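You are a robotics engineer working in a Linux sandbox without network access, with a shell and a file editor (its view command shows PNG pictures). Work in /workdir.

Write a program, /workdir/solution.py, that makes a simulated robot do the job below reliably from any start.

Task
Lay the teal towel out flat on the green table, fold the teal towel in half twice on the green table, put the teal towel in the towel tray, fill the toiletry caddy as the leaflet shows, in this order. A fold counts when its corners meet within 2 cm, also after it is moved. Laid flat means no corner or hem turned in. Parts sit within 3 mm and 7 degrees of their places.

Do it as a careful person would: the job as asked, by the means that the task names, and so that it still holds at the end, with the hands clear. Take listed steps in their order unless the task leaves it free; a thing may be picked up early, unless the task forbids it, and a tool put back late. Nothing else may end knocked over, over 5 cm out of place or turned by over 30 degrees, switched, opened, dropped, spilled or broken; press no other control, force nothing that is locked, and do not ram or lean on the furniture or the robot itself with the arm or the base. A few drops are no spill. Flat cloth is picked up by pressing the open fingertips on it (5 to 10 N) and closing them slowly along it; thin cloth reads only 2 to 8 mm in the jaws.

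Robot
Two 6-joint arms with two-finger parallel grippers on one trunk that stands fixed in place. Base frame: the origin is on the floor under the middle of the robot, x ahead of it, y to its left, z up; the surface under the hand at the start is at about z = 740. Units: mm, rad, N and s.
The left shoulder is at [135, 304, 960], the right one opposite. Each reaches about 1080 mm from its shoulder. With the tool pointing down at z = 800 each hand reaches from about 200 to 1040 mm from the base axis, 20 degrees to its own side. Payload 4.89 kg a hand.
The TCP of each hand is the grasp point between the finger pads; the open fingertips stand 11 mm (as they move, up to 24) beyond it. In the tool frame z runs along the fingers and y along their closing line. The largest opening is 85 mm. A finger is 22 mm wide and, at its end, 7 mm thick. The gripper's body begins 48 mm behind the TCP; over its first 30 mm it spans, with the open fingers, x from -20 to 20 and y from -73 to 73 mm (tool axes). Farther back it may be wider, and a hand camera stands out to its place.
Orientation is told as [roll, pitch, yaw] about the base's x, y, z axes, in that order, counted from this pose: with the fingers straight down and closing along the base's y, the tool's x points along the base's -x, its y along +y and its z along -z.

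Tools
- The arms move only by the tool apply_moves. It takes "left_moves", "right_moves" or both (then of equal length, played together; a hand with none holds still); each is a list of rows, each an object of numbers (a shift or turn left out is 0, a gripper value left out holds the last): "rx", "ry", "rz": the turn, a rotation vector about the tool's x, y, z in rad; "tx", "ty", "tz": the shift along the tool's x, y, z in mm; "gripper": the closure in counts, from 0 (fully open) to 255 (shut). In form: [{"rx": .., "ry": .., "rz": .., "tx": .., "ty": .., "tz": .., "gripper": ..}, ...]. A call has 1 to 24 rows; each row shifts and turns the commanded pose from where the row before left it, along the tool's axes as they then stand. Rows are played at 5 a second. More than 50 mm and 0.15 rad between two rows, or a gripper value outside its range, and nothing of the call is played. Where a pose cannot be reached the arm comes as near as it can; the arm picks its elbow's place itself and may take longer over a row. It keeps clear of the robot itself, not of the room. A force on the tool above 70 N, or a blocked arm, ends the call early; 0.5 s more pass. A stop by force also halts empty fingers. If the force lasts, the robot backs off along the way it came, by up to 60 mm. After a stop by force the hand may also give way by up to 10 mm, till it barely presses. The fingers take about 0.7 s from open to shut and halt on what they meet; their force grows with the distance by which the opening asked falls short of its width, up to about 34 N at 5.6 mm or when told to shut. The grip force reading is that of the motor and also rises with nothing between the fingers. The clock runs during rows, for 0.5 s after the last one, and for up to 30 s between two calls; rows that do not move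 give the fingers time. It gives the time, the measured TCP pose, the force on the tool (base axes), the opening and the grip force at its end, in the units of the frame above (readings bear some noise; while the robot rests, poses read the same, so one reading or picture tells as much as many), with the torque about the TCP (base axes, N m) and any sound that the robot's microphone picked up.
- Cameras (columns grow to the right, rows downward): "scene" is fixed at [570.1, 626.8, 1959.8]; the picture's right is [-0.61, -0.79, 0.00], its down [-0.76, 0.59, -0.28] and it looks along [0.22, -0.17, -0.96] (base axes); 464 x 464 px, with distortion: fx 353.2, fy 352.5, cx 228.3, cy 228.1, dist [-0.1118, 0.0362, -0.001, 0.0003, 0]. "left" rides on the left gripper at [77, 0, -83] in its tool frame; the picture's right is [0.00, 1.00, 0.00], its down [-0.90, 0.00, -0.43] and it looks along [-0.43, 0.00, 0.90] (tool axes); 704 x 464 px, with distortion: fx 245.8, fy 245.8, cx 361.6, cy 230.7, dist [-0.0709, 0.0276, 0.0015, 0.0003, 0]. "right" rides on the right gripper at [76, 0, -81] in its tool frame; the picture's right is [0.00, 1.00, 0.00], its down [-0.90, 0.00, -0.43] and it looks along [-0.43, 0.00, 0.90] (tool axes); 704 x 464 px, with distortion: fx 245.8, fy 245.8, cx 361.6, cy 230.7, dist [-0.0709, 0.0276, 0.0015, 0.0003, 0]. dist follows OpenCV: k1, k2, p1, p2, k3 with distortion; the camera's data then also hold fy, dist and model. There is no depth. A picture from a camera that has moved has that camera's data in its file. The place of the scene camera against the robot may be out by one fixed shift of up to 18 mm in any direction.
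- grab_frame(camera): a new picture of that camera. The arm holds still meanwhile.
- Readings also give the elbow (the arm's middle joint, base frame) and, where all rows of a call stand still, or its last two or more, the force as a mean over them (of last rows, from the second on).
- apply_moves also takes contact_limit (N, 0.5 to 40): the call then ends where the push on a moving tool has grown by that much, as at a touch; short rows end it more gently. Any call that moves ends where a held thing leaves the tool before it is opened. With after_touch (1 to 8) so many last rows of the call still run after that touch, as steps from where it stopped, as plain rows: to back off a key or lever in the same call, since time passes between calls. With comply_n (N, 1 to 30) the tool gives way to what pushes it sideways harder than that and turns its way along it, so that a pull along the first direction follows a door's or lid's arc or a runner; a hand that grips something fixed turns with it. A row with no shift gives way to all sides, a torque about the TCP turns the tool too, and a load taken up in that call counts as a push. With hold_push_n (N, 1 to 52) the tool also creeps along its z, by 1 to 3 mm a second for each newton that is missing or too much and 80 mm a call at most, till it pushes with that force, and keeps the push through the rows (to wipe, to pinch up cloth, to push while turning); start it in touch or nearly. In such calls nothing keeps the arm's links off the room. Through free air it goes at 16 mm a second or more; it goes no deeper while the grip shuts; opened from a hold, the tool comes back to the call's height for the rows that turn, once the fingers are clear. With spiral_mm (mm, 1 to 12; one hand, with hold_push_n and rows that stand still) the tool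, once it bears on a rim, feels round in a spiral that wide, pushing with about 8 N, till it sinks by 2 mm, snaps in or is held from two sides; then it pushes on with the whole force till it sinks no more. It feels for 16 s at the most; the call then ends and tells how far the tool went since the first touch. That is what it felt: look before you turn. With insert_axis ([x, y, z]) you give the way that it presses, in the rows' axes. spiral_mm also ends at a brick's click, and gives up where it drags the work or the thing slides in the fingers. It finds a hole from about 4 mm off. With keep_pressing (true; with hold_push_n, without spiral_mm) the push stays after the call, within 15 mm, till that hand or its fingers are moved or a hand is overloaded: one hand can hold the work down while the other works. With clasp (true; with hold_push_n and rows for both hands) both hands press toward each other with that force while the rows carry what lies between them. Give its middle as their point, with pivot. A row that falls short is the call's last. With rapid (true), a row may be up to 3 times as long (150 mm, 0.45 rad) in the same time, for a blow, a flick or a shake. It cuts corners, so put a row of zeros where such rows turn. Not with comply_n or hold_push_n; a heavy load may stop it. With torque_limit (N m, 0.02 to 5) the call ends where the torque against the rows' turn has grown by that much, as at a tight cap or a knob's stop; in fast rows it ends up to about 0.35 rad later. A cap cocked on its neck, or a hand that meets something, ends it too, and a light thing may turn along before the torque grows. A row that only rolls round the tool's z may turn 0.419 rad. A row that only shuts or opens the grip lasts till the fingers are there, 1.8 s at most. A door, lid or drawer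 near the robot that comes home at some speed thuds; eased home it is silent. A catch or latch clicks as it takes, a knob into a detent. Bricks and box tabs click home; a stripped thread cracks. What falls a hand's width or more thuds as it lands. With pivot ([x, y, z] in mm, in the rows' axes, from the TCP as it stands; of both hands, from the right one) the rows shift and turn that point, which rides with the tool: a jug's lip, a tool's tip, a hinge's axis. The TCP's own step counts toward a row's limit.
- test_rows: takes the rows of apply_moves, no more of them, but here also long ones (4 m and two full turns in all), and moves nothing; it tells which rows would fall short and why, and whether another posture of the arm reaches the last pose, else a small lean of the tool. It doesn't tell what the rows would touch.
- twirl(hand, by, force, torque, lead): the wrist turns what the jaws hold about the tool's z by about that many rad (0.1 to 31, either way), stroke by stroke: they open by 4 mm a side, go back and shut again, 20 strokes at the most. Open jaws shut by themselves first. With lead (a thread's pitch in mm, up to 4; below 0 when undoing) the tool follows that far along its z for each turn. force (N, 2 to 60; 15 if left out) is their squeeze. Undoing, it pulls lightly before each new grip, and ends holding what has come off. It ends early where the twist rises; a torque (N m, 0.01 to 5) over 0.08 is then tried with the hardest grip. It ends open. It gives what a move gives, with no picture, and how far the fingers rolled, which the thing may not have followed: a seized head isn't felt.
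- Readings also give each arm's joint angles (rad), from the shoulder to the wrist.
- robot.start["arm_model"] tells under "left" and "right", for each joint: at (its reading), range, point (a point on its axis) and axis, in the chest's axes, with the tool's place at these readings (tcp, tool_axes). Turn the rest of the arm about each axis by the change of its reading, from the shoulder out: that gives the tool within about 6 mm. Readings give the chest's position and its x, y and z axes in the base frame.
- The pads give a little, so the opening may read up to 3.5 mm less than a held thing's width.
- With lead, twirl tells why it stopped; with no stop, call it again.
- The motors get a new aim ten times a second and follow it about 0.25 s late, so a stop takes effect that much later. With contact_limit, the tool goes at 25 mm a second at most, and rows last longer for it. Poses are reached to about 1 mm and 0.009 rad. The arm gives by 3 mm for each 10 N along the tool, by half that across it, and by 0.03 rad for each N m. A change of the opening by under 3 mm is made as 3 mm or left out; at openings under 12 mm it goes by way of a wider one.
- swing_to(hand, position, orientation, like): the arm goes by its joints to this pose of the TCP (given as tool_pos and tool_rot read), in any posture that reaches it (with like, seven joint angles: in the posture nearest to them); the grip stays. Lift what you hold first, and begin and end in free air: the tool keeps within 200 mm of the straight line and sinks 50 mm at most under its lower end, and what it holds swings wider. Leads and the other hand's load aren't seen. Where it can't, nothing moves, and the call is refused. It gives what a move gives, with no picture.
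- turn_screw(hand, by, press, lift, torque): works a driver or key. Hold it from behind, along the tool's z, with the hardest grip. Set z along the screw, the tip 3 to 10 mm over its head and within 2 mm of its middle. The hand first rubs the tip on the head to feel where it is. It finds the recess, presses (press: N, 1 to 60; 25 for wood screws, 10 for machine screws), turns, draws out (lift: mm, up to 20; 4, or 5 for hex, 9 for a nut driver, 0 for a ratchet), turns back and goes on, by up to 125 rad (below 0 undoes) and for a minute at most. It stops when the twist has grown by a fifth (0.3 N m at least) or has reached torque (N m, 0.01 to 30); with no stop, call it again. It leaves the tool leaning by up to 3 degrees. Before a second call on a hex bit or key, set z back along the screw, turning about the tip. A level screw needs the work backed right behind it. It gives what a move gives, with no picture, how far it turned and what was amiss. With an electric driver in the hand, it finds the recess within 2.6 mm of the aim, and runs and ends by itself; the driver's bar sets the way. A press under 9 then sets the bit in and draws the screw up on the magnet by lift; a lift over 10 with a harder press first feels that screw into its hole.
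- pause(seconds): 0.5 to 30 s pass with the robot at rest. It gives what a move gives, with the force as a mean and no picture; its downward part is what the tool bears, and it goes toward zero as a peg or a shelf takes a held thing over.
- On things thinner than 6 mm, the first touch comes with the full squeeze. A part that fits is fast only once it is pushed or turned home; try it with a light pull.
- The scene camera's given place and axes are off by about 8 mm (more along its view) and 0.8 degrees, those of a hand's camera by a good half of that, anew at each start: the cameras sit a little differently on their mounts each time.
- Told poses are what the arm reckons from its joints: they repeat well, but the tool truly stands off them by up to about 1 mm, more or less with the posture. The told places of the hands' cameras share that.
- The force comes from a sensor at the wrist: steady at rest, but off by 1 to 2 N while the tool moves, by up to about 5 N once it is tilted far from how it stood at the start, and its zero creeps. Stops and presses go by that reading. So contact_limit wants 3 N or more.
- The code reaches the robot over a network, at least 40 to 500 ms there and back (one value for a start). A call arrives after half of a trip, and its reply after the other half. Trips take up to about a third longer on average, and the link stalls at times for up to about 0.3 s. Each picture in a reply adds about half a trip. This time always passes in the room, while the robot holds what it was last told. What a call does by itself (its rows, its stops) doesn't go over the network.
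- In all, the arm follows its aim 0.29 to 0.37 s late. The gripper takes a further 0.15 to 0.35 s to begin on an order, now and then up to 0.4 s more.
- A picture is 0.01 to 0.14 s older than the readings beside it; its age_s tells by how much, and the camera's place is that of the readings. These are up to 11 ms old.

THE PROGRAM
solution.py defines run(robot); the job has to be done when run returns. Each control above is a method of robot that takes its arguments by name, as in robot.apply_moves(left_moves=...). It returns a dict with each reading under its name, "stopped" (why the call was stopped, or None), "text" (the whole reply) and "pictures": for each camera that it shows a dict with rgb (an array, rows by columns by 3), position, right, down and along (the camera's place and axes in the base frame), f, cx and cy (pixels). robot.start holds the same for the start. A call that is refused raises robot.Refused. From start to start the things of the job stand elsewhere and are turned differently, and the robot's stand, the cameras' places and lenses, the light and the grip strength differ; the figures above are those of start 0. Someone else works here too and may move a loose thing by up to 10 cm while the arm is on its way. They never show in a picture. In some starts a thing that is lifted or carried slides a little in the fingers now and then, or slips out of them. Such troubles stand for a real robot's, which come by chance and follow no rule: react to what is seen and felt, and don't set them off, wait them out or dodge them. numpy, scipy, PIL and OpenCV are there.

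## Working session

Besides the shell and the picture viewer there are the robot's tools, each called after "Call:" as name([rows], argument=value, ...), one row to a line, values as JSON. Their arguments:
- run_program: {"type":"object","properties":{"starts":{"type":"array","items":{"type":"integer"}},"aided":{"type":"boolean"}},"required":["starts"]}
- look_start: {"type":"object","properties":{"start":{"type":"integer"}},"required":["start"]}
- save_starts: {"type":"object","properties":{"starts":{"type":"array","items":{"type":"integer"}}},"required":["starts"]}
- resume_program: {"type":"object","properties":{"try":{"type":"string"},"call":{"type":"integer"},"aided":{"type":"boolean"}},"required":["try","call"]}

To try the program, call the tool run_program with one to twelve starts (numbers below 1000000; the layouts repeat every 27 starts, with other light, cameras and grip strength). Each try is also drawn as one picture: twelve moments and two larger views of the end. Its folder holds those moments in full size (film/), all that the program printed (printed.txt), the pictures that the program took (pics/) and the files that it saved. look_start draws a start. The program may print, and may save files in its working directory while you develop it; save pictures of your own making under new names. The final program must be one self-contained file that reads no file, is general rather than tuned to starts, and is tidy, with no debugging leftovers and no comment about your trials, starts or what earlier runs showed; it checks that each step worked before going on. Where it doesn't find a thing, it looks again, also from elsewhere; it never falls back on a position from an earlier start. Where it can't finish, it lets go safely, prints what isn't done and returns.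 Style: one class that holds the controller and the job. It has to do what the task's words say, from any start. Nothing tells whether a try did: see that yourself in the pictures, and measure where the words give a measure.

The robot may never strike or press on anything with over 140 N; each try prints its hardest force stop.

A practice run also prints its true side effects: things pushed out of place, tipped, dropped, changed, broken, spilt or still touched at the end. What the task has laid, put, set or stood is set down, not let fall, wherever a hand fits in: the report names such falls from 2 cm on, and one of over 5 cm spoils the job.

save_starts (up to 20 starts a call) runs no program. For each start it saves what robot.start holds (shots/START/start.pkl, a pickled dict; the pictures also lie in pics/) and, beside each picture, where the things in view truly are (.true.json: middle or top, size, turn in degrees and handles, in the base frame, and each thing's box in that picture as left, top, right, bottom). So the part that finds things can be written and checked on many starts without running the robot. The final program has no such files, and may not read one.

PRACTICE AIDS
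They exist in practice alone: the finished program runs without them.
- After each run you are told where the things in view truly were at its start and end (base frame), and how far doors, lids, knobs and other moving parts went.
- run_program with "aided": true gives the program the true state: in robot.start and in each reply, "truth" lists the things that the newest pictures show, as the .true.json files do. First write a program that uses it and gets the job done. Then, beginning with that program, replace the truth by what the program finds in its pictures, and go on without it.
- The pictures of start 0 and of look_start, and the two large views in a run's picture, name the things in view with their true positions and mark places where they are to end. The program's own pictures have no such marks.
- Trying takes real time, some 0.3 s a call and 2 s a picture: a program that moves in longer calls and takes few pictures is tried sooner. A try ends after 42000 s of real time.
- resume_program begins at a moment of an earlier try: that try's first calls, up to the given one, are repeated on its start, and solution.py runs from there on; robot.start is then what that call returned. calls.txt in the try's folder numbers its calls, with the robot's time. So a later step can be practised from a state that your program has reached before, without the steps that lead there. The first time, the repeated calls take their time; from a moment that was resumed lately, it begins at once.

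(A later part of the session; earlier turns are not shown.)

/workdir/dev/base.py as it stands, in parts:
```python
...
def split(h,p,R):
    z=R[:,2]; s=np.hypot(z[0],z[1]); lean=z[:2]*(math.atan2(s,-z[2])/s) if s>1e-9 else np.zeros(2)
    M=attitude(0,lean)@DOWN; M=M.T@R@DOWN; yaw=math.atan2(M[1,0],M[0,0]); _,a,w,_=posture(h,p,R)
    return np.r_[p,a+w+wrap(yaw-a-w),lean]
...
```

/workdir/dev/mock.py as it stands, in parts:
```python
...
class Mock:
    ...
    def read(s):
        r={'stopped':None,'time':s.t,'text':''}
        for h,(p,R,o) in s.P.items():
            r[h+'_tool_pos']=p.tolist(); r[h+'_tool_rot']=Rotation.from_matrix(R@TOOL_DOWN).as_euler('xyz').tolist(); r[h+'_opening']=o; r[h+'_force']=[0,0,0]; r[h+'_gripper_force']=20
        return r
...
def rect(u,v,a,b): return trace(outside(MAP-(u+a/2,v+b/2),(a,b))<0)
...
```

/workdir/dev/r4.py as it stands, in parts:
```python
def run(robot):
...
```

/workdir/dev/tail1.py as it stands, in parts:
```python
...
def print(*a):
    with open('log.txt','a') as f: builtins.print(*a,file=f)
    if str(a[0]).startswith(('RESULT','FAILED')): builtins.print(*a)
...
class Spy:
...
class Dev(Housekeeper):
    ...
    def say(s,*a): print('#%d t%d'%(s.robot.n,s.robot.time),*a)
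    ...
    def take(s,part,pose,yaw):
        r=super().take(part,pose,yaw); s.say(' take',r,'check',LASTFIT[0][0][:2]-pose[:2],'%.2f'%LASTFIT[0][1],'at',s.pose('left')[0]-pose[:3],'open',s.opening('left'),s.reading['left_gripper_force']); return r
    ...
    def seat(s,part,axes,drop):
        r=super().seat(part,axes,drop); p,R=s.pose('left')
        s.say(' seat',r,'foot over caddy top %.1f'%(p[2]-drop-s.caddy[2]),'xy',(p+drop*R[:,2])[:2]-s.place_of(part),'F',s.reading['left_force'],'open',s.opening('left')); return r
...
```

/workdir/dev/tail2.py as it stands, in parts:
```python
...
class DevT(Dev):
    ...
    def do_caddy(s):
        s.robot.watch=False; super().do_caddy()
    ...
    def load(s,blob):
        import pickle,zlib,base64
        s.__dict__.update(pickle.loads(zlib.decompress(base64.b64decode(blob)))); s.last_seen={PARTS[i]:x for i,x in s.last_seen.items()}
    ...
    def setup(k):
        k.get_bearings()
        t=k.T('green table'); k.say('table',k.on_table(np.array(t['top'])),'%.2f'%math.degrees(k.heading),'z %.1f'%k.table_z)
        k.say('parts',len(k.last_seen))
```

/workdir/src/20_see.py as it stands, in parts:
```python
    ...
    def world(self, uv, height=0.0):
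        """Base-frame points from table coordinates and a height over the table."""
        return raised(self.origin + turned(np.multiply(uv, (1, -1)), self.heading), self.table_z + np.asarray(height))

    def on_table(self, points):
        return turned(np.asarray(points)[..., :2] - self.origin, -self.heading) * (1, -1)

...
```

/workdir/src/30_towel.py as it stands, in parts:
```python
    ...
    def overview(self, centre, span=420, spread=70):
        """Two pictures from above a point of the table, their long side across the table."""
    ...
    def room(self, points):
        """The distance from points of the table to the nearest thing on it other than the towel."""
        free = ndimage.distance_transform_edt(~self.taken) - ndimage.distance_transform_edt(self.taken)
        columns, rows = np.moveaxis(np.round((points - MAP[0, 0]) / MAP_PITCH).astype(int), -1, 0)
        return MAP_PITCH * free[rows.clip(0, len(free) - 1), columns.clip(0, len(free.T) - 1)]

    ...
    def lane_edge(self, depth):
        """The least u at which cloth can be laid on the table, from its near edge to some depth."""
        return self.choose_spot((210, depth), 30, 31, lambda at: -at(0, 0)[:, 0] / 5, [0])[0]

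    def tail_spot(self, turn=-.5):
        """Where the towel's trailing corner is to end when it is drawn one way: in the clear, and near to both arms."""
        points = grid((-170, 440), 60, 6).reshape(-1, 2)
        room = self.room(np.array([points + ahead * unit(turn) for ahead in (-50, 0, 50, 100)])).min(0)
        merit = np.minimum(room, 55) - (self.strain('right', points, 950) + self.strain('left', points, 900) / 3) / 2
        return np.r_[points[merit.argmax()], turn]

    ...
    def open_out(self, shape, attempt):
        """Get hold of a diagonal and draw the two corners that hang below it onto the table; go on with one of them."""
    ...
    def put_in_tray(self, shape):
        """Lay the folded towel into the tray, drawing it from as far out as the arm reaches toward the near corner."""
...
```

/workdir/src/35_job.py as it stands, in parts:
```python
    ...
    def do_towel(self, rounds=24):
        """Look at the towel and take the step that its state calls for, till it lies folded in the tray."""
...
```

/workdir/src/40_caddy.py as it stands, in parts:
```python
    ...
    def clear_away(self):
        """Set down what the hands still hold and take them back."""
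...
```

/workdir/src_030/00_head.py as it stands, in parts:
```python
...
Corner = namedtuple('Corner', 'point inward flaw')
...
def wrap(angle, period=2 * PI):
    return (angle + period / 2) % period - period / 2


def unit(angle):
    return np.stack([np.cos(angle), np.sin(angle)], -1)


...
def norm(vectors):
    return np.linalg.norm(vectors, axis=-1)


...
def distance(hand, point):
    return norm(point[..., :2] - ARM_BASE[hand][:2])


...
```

```bash
cd /workdir; for f in dev/tail1.py dev/tail2.py dev/mk.py dev/mock.py dev/build.sh dev/r4.py; do echo "## $f"; cat $f; done; cat src/90_run.py; ls runs | tail -15
```

```text
## dev/tail1.py


# ======================= dev harness
import builtins
def print(*a):
    with open('log.txt','a') as f: builtins.print(*a,file=f)
    if str(a[0]).startswith(('RESULT','FAILED')): builtins.print(*a)
np.set_printoptions(precision=1,suppress=True,linewidth=200)
NAMES=dict(zip([p.name for p in PARTS],['shampoo bottle','conditioner bottle','shower gel bottle','body lotion bottle','lip balm tin','cotton bud pot','soap dish','pot lid','lavender soap']))
class Spy:
    def __init__(s,r): s.r=r; s.start=r.start; s.truth={t['name']:t for t in r.start.get('truth') or []}; s.Refused=r.Refused; s.n=0; s.pics=0; s.was={}; s.watch=True; s.hard=''; s.time=0
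    def __getattr__(s,name):
        def call(**kw):
            r=getattr(s.r,name)(**kw); s.n+=1; s.time=r.get('time',s.time)
            for t in r.get('truth') or []:
                s.truth[t['name']]=t
                if s.watch and 'centre' in t and 'towel' not in t['name']:
                    o=s.was.setdefault(t['name'],t)
                    if norm(np.subtract(t['centre'],o['centre']))>3: print('RESULT MOVED #%d'%s.n,t['name'],np.subtract(t['centre'],o['centre']).round().tolist()); s.was[t['name']]=t
            if 'left_tool_pos' in r:
                extra=[l for l in r['text'].split('chest axes')[-1].split('\n')[1:] if l and 'changed by as much' not in l]
                hard=[l for l in extra if 'hardest press' in l]; extra=[l for l in extra if 'hardest press' not in l]
                if hard and hard[0]!=s.hard: s.hard=hard[0]; print('RESULT #%d'%s.n,hard[0])
                if extra or (r['stopped'] and not kw.get('contact_limit')): print('    #%d'%s.n,str(r['stopped'])[:70],'|',' | '.join(extra)[:260])
            return r
        return call
_fit=fit_outline; LASTFIT=[None]
def fit_outline(*a,**k):
    r=_fit(*a,**k); LASTFIT[0]=r; return r
class Dev(Housekeeper):
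    def T(s,n): return s.robot.truth.get(NAMES.get(n,n))
    def say(s,*a): print('#%d t%d'%(s.robot.n,s.robot.time),*a)
    def inspect(s,part):
        r=super().inspect(part); t=s.T(part.name)
        s.say('inspect',part.name,r[0],'lying' if r[1] else '', (np.r_[r[0][:2]-t['centre'][:2],r[0][2]-t['foot_top_z'][1]],t['yaw'],t['tilt']) if t else ''); return r
    def take(s,part,pose,yaw):
        r=super().take(part,pose,yaw); s.say(' take',r,'check',LASTFIT[0][0][:2]-pose[:2],'%.2f'%LASTFIT[0][1],'at',s.pose('left')[0]-pose[:3],'open',s.opening('left'),s.reading['left_gripper_force']); return r
    def settle(s,point,axes,drop):
        n=s.robot.n; super().settle(point,axes,drop); p,R=s.pose('left'); s.say('  settle',s.robot.n-n,point-p-drop*R[:,2])
    def track_caddy(s,views):
        old=s.caddy.copy(); r=super().track_caddy(views); s.say('  caddy',r,'%.2f'%LASTFIT[0][1],(s.caddy-old)*[1,1,1,57.3]); return r
    def seat(s,part,axes,drop):
        r=super().seat(part,axes,drop); p,R=s.pose('left')
        s.say(' seat',r,'foot over caddy top %.1f'%(p[2]-drop-s.caddy[2]),'xy',(p+drop*R[:,2])[:2]-s.place_of(part),'F',s.reading['left_force'],'open',s.opening('left')); return r
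    def report(s):
        c=s.T('toiletry caddy')
        if not c: return
        a=math.radians(c['yaw']); print('caddy',c['centre'],c['yaw'],c['tilt'])
        for p in PARTS:
            t=s.T(p.name); print('  %-15s'%p.name,turned(np.subtract(t['centre'][:2],c['centre'][:2]),-a)-p.place,t['foot_top_z'],'yaw',wrap(t['yaw']-c['yaw'],360),'tilt',t['tilt'])
## dev/tail2.py
def fmt(a): return '('+','.join('%d'%round(x) for x in np.ravel(a))+')'
class DevT(Dev):
    def tw(s,tag):
        t=s.T('teal towel')
        if not t: return s.say(tag)
        K=np.array(t['own_corners']); Q=np.c_[s.on_table(K),K[:,2]-740]
        s.say(tag,' '.join(fmt(q) for q in Q),'open',t['lies_open'],'top',int(t['top_z']-740))
        return Q
    def see_towel(s,*a,**k):
        r=super().see_towel(*a,**k); s.save(); s.tw('SEE'); print('      area %.3f'%(r.area/295/410),'box',fmt(np.sort(cv2.minAreaRect(r.line.astype(np.float32))[1])),'room %d'%s.room(r.line).min(),' '.join(fmt(c.point)+'f%.0f'%c.flaw for c in r.corners)); return r
    def corner_near(s,views,point,*a):
        try: r=super().corner_near(views,point,*a)
        finally: s.tw('NEAR '+fmt(point))
        print('      found',r[0].point,'f%.0f'%r[0].flaw); return r
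    def pinch(s,poses,*a,**k):
        try: super().pinch(poses,*a,**k)
        finally: s.say('pinch',*[h[0]+fmt(s.tip(h))+' o%.1f'%s.opening(h) for h in poses])
    def carry(s,*st,**k):
        try: super().carry(*st,**k)
        finally:
            e={h:s.pose(h)[0]-st[-1][h][0] for h in st[-1]}
            s.tw(' carry '+' '.join(h[0]+fmt(s.tip(h))+(' OFF'+fmt(e[h]) if norm(e[h])>6 else '')+(' F%d'%norm(s.reading[h+'_force']) if norm(s.reading[h+'_force'])>6 else '') for h in st[0])+' |')
    def lay_tail(s,*a):
        r=super().lay_tail(*a); s.say('tail',fmt(r.point),'f%.0f'%r.flaw,'in %.0f'%math.degrees(bearing(r.inward)),'d %.0f'%norm(s.tip('left')-raised(r.point,0))); return r
    def do_caddy(s):
        s.robot.watch=False; super().do_caddy()
    def calibrate(s,h):
        super().calibrate(h); s.say('cal',h,s.caddy*[1,1,1,57.3],s.mount[h]*[1,1,1,57.3,57.3,57.3],'%.2f'%LASTFIT[0][1])
    def save(s):
        import pickle,zlib
        open('state.bin','wb').write(zlib.compress(pickle.dumps({k:({PARTS.index(p):x for p,x in v.items()} if k=='last_seen' else v) for k,v in s.__dict__.items() if k in('mount','tints','table_z','origin','heading','board','caddy','tray','taken','last_seen')})))
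    def load(s,blob):
        import pickle,zlib,base64
        s.__dict__.update(pickle.loads(zlib.decompress(base64.b64decode(blob)))); s.last_seen={PARTS[i]:x for i,x in s.last_seen.items()}
    def slide(s,*a):
        s.tw(' preslide'); super().slide(*a); s.tw(' slid')
    def lower_edge(s,*a):
        r=super().lower_edge(*a); s.say('  lower',r*[1,1,57.3]); return r
    def take_side(s,*a):
        r=super().take_side(*a); s.tw(' side inset %.0f l%s o%.1f'%(r,fmt(s.tip('left')),s.opening('left'))); return r
    def label_facing(s,part,pose,views):
        r=super().label_facing(part,pose,views); t=s.T(part.name); s.say('  label err',t and '%.0f'%wrap(math.degrees(r)+90-t['yaw'],360)); return r
    def misplaced(s):
        r=super().misplaced(); print('RESULT misplaced',[p.name for p in r],'t%d'%s.robot.time); s.report(); return r
    def let_go(s,*a):
        super().let_go(*a); s.tw(' letgo')
    def flat_spot(s):
        r=super().flat_spot(); s.say('  flatspot',r*[1,1,57.3]); return r
    def fold_spot(s):
        r=super().fold_spot(); s.say('  foldspot',r*[1,1,57.3]); return r
    def find_tray(s):
        r=super().find_tray(); t=s.T('towel tray inside'); s.say('tray',r[0],'%.1f'%math.degrees(r[1]),t and (s.on_table(np.array(t['top'])),wrap(math.degrees(s.heading)-t['yaw'],180))); return r
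    def gap(s,tag,pairs):
        Q=s.tw(tag)
        if Q is None: return
        if pairs==1:
            m=min(([(0,1),(3,2)],[(0,3),(1,2)]),key=lambda m:sum(norm(Q[i,:2]-Q[j,:2]) for i,j in m))
            out=sorted((Q[i,0],(Q[i]-Q[j])[:2]*np.sign(Q[i,2]-Q[j,2])) for i,j in m)
            print('RESULT',tag,'top-bottom',[o[1].round() .tolist() for o in out])
        else:
            Q=Q[Q[:,2].argsort()]; print('RESULT',tag,'max %.0f'%max(norm(a[:2]-b[:2]) for a in Q for b in Q),' '.join(fmt(q-Q[0]) for q in Q[1:]))
    def drape(s,*a):
        h=super().drape(*a); s.say('  drape',{n:np.round(c.cell_contents,1).tolist() for n,c in zip(h.__code__.co_freevars,h.__closure__) if n in('lead','width')}); return h
    def is_flat(s,shape):
        r=super().is_flat(shape)
        if r: print('RESULT flat t%d'%s.robot.time)
        return r
    def is_folded(s,shape,size):
        r=super().is_folded(shape,size); s.gap('fold%d %s box%s t%d'%(1+(size[0]<250),r,fmt(np.sort(cv2.minAreaRect(shape.line.astype(np.float32))[1])),s.robot.time),1+(size[0]<250)); return r
    def setup(k):
        k.get_bearings()
        t=k.T('green table'); k.say('table',k.on_table(np.array(t['top'])),'%.2f'%math.degrees(k.heading),'z %.1f'%k.table_z)
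        k.say('parts',len(k.last_seen))
## dev/mk.py
import sys,pickle
key=lambda n: round(sum(pickle.load(open(f'/workdir/shots/{n}/start.pkl','rb'))['left_tool_pos']),1)
caddy=[key(n) for n in sys.argv[2:] if n[0]!='v']; var=[key(n[1:]) for n in sys.argv[2:] if n[0]=='v']
open('/workdir/dev/r4.py','w').write(f'''def run(robot):
    k=DevT(Spy(robot)); k.variant=int(any(abs(sum(robot.start['left_tool_pos'])-c)<.4 for c in {var})); print('RESULT variant',k.variant); k.setup()
    try:
        if any(abs(sum(robot.start['left_tool_pos'])-c)<.4 for c in {caddy}):
            sh=k.see_towel(*WHOLE_LANE); k.taken|=cv2.fillPoly(np.zeros(k.taken.shape,np.uint8),[((sh.line-MAP[0,0])/MAP_PITCH).astype(np.int32)],1)>0
            k.do_caddy()
        else: k.do_towel({sys.argv[1]})
        print('RESULT done t%d'%k.robot.time)
    except RuntimeError as e: print('FAILED',e)
''')
print(caddy)
## dev/mock.py
import sys,os; sys.path.insert(0,'/workdir'); sys.path.insert(0,'/workdir/dev'); os.chdir('/tmp')
import solution as S
from solution import *
import builtins; print=builtins.print
from vis import truth
import inspect as I
class Mock:
    Refused=Exception
    def __init__(s):
        s.P={'left':[np.array([450.,510,1090]),TOOL_DOWN.copy(),85],'right':[np.array([440.,-420,1070]),attitude(1.5),85]}; s.t=0; s.start=s.read(); s.seen=set()
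    def read(s):
        r={'stopped':None,'time':s.t,'text':''}
        for h,(p,R,o) in s.P.items():
            r[h+'_tool_pos']=p.tolist(); r[h+'_tool_rot']=Rotation.from_matrix(R@TOOL_DOWN).as_euler('xyz').tolist(); r[h+'_opening']=o; r[h+'_force']=[0,0,0]; r[h+'_gripper_force']=20
        return r
    def apply_moves(s,**k):
        for h in HANDS:
            for row in k.get(h+'_moves',[]):
                p,R,o=s.P[h]; t=np.array([row.get(a,0) for a in('tx','ty','tz')]); r=np.array([row.get(a,0) for a in('rx','ry','rz')])
                assert norm(t)<=50 and norm(r)<=.15,(t,r)
                p=p+R@t; R=R@Rotation.from_rotvec(r).as_matrix()
                if 'gripper' in row: assert 0<=row['gripper']<=255; o=max(85-row['gripper']/3,8)
                s.P[h]=[p,R,o]; st,_,w=posture(h,p,R)
                if st>817 or abs(w)>2.97 or st<170:
                    f=[(x.function,x.lineno) for x in I.stack() if x.filename.endswith('solution.py') and x.function not in('call','play','move','carry','go','shift')][:2]
                    if (h,str(f)) not in s.seen: s.seen.add((h,str(f))); print('   reach',h,int(st),round(w,2),f,K.on_table(p).round(),int(p[2]-740))
        s.t+=.2*max(len(v) for a,v in k.items() if a.endswith('moves'))+.8
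        return s.read()
def rect(u,v,a,b): return trace(outside(MAP-(u+a/2,v+b/2),(a,b))<0)
for i in map(int,sys.argv[1:]):
    T=truth(i); K=k=Housekeeper(Mock()); k.heading=PI/4; k.origin=np.array(T['green table']['top'][:2])-421*unit(-PI/4)
    def box(t,size): return outside(turned(k.world(MAP)[...,:2]-t.get('top',t.get('centre'))[:2],-math.radians(t['yaw'])),size)<0
    k.taken=box(T['towel tray inside'],(240,300))|box(T['toiletries board'],(220,345))|box(T['toiletry caddy'],(200,122))|(MAP[...,1]>550)
    k.last_seen={p:(np.r_[T[n]['centre'][:2],T[n]['foot_top_z'][1],0],False) for p,n in zip(PARTS,NAMES.values())}
    k.look=lambda c='left':None
    fs=k.flat_spot(); fo=k.fold_spot(); print(i,'flat',fs*[1,1,57.3],'fold',fo*[1,1,57.3])
    k.look=lambda c='left',load=None:{'position':k.pose(c)[0]+k.pose(c)[1]@(77,0,-83),'tint':None}
    S.share=lambda v,c,p:(norm(p[...,:2]-p[0,len(p[0])//2,:2])<15).astype(float)
    k.variant=i%2; real_trace=S.trace
    def fake_trace(m):
        if I.stack()[1].function!='lay_tail': return real_trace(m)
        return Shape(None,[Corner(np.array([k.lane_edge(100)+25,92.]),unit(.5),3)],1)
    S.trace=fake_trace
    for h in ('right','left'):
        c=T['toiletry caddy']; k.look_at(k.world((-330,270)),330,PI/2,hand=h)
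        for turn,lean in ((2.5,0),(.5,0),(.5,.5),(-1.3,.5),(-1.7,0)): k.look_at(np.r_[c['centre'][:2],769],210,turn,lean,h)
        k.park(h)
    def near(views,point,within,layers=1):
        if within==80: s=rect(point[0],point[1],200,100); return k.rectangle(s)[0],s
        if within==30: s=rect(point[0],point[1]-203,295,203); return k.rectangle(s)[1],s
        s=rect(point[0]-200,point[1],200,100); return k.rectangle(s)[2],s
    k.corner_near=near
    t=T['towel tray inside']; k.find_tray=lambda:(k.overview(np.array((300,210)),380) and k.on_table(np.array(t['top'])),math.radians(wrap(45-t['yaw'],180)))
    def srect(sp,a,b): return trace(outside(turned(MAP-placed(sp,(a/2,b/2)),-sp[2]),(a,b))<0)
    k.overview(np.array((-20,230)))
    k.open_out(rect(-80,125,200,150),16); k.withdraw(); k.overview(np.array((-20,230)))
    s=srect(fs,295,410); e=k.free_end(s); k.spread(k.take_end(*e)); k.withdraw(); k.overview(np.array((-20,230)))
    print('   lane',k.lane_edge(100),k.lane_edge(215),'room',k.room(s.line).min().round(),k.room(srect(fo,295,205).line).min().round()); assert k.is_flat(s)
    b=k.fold_across(e); k.withdraw(); k.overview(b,330)
    b=k.fold_along(srect(fo,295,205)); k.withdraw(); k.overview(b,260)
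    k.put_in_tray(rect(b[0]-102,b[1]-74,205,147)); k.overview(k.tray[0],300)
    k.pinch({'left':outward('left',k.world((0,200)))}); k.go(*outward('left',k.world((-80,200),640))); k.put_down()
    c=T['toiletry caddy']; k.caddy=np.r_[c['centre'][:2],769,math.radians(c['yaw'])]; k.holds=lambda w:True
    k.park('right'); k.circle(k.world((-480,150))[:2],4)
    for a in np.arange(0,6.28,.8):
        k.last_seen[PARTS[0]]=0; k.stand_up(PARTS[0],np.r_[k.world((-485,45),15),a],[])
    print('   time',int(k.robot.t)); S.trace=real_trace
## dev/build.sh
#!/bin/bash
cd /workdir; cat src/[0-8]*.py dev/tail1.py dev/tail2.py dev/$1.py > solution.py; python3 -m py_compile solution.py; python3 -m pyflakes solution.py 2>/dev/null
## dev/r4.py
def run(robot):
    k=DevT(Spy(robot)); k.variant=int(any(abs(sum(robot.start['left_tool_pos'])-c)<.4 for c in [2044.1, 2103.2, 2067.0, 1995.2, 2081.0, 1826.3])); print('RESULT variant',k.variant); k.setup()
    try:
        if any(abs(sum(robot.start['left_tool_pos'])-c)<.4 for c in []):
            sh=k.see_towel(*WHOLE_LANE); k.taken|=cv2.fillPoly(np.zeros(k.taken.shape,np.uint8),[((sh.line-MAP[0,0])/MAP_PITCH).astype(np.int32)],1)>0
            k.do_caddy()
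        else: k.do_towel(6)
        print('RESULT done t%d'%k.robot.time)
    except RuntimeError as e: print('FAILED',e)


def run(robot):
    Housekeeper(robot).work()
029_start26
029_start5
029_start9
030_start0
030_start1
030_start12
030_start13
030_start15
030_start16
030_start2
030_start20
030_start22
030_start5
030_start7
030_start9
```

```bash
cd /workdir; cat /tmp/ed.py; cat > /tmp/e2.py <<'EOF'
exec(open('/tmp/ed.py').read())
import re
def s(f,a,b):
    t=open(f).read(); assert t.count(a)==1,(f,a,t.count(a)); open(f,'w').write(t.replace(a,b))
f='/workdir/dev/tail1.py'
s(f,"def take(s,part,pose,yaw):\n        r=super().take(part,pose,yaw)","def take(s,part,pose,yaw,width):\n        r=super().take(part,pose,yaw,width)")
s(f,"def seat(s,part,axes,drop):\n        r=super().seat(part,axes,drop)","def seat(s,part,axes,drop,offset):\n        r=super().seat(part,axes,drop,offset)")
s(f,"if l and 'changed by as much' not in l]","if l and 'changed by as much' not in l and 'stops so far' not in l]")
f='/workdir/dev/tail2.py'
s(f,"s.say('tray',r[0],'%.1f'%math.degrees(r[1]),t and","s.say('tray',r if r is None else r*[1,1,57.3],t and")
s(f,"'caddy','tray','taken'","'caddy','taken'")
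open('/workdir/dev/mk.py','w').write('''import sys,pickle
# usage: mk.py ROUNDS MODE start:variant ...   MODE t (towel) | f (full)
key=lambda n: round(sum(pickle.load(open(f'/workdir/shots/{n}/start.pkl','rb'))['left_tool_pos']),1)
var={key(a.split(':')[0]):int(a.split(':')[1]) for a in sys.argv[3:]}
open('/workdir/dev/r4.py','w').write(f\'\'\'def run(robot):
    k=DevT(Spy(robot)); k.variant=next((v for c,v in {var}.items() if abs(sum(robot.start['left_tool_pos'])-c)<.4),0); print('RESULT variant',k.variant); k.setup()
    try:
        k.do_towel({sys.argv[1]}); print('RESULT towel done t%d'%k.robot.time)
        if {sys.argv[2]=='f'}: k.do_caddy()
        print('RESULT done t%d'%k.robot.time)
    except RuntimeError as e: print('FAILED',e)
    k.clear_away()
\'\'\')
print(var)
''')
f='/workdir/dev/mock.py'
s(f,"assert norm(t)<=50 and norm(r)<=.15,(t,r)","assert norm(t)<=50*(3 if k.get('rapid') else 1) and norm(r)<=.15,(t,r)")
s(f,"k.variant=i%2;","k.variant=i%6;")
s(f,"Corner(np.array([k.lane_edge(100)+25,92.]),unit(.5),3)","Corner(k.tail_spot()[:2],unit(-.5),3)")
s(f,"k.find_tray=lambda:(k.overview(np.array((300,210)),380) and k.on_table(np.array(t['top'])),math.radians(wrap(45-t['yaw'],180)))","k.find_tray=lambda:np.r_[k.overview(np.array((300,210)),380) and k.on_table(np.array(t['top'])),math.radians(wrap(45-t['yaw'],180))]")
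s(f,"k.open_out(rect(-80,125,200,150),16)","print('   tail',k.tail_spot(),k.room(k.tail_spot()[:2]),distance('right',k.world(k.tail_spot()[:2]))); k.open_out(rect(-80,125,200,150),0)")
s(f,"k.put_in_tray(rect(b[0]-102,b[1]-74,205,147)); k.overview(k.tray[0],300)","k.overview(k.put_in_tray(rect(b[0]-102,b[1]-74,205,147)),300)")
EOF
python3 /tmp/e2.py; python3 dev/mk.py 8 f 0:0; bash dev/build.sh r4; python3 dev/mock.py 0 1 2 7 9 12 13 15 16 20 22 5 2>&1 | tail -120
```

```text
import re
def sub(f,a,b,n=1):
    p='/workdir/src/'+f; s=open(p).read(); assert s.count(a)>=1,(f,a); open(p,'w').write(s.replace(a,b) if n==0 else s.replace(a,b,n))
def between(f,a,z,b):
    p='/workdir/src/'+f; s=open(p).read(); i=s.index(a); j=s.index(z,i) if z else len(s); open(p,'w').write(s[:i]+b+s[j:])
{2059.0: 0}
0 flat [-197.   46.    0.] fold [-209.   14.    0.]
   tail [-218.   446.    -0.5] 57.078892771321335 947.1480229315915
   lane -197.0 -197.0 room 24.0 12.0
   reach left 169 -0.67 [('stand_up', 1298)] [-486.   34.] 37
   reach left 168 -0.67 [('set_fingers', 385), ('stand_up', 1299)] [-485.   35.] 28
   time 677
1 flat [-209.   46.    0.] fold [-212.   14.    0.]
   tail [-146.   410.    -0.5] 78.30229881682912 943.187084048791
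   lane -197.0 -197.0 room 12.0 9.0
   time 680
2 flat [-197.   28.    0.] fold [-197.   14.    0.]
   tail [-176.   422.    -0.5] 55.80322571321483 934.2037098396379
   lane -197.0 -197.0 room 24.0 24.0
   time 676
7 flat [-200.   46.    0.] fold [-209.   14.    0.]
   tail [-224.   440.    -0.5] 58.5 940.3392004989958
   lane -206.0 -203.0 room 24.0 20.0
   reach left 169 -0.67 [('stand_up', 1298)] [-486.   34.] 37
   reach left 168 -0.67 [('set_fingers', 385), ('stand_up', 1299)] [-485.   35.] 28
   time 675
9 flat [-197.   46.    0.] fold [-197.   14.    0.]
   tail [-182.   428.    -0.5] 55.154328932550705 948.8277810514703
   lane -197.0 -197.0 room 24.0 24.0
   time 674
12 flat [-167.   28.    0.] fold [-158.   14.    0.]
   tail [-152.   428.    -0.5] 55.072679252057455 942.4501379561095
   lane -197.0 -164.0 room 9.0 50.0
   time 678
13 flat [-197.   46.    0.] fold [-209.   14.    0.]
   tail [-218.   446.    -0.5] 57.078892771321335 947.1480229315915
   lane -197.0 -197.0 room 24.0 12.0
   reach left 169 -0.67 [('stand_up', 1298)] [-486.   34.] 37
   reach left 168 -0.67 [('set_fingers', 385), ('stand_up', 1299)] [-485.   35.] 28
   time 677
15 flat [-176.   28.    0.] fold [-203.   14.    0.]
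   tail [-176.   464.    -0.5] 56.16493568054717 949.250030249415
   lane -203.0 -203.0 room 10.0 24.0
   time 673
16 flat [-197.   28.    0.] fold [-155.   14.    0.]
   tail [-176.   422.    -0.5] 55.80322571321483 934.2037098396379
   lane -197.0 -197.0 room 24.0 22.0
   time 677
20 flat [-200.   28.    0.] fold [-203.   14.    0.]
   tail [-158.   416.    -0.5] 79.71198153351854 949.1808338858955
   lane -197.0 -197.0 room 21.0 20.0
   time 676
22 flat [-167.    81.4   -6.9] fold [-209.   14.    0.]
   tail [-224.   470.    -0.5] 71.63972361755731 945.0890520554635
   lane -197.0 -173.0 room 21.0 12.0
   reach left 169 -0.67 [('stand_up', 1298)] [-486.   34.] 37
   reach left 168 -0.67 [('set_fingers', 385), ('stand_up', 1299)] [-485.   35.] 28
   time 677
5 flat [-203.   28.    0.] fold [-197.   14.    0.]
   tail [-176.   422.    -0.5] 55.80322571321483 934.2037098396379
   lane -197.0 -197.0 room 18.0 24.0
   time 672
```

```bash
cd /workdir; python3 dev/mk.py 8 f 0:0 7:3 13:4 22:1 26:2 18:5 1:1 12:2 20:5 15:4 16:3 9:0; bash dev/build.sh r4; cp -r src src_031
```

```text
{2059.0: 0, 2081.0: 3, 2044.1: 4, 1961.3: 1, 2145.9: 2, 2121.0: 5, 2103.2: 1, 1995.2: 2, 1826.3: 5, 1973.3: 4, 2067.0: 3, 1858.9: 0}
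```

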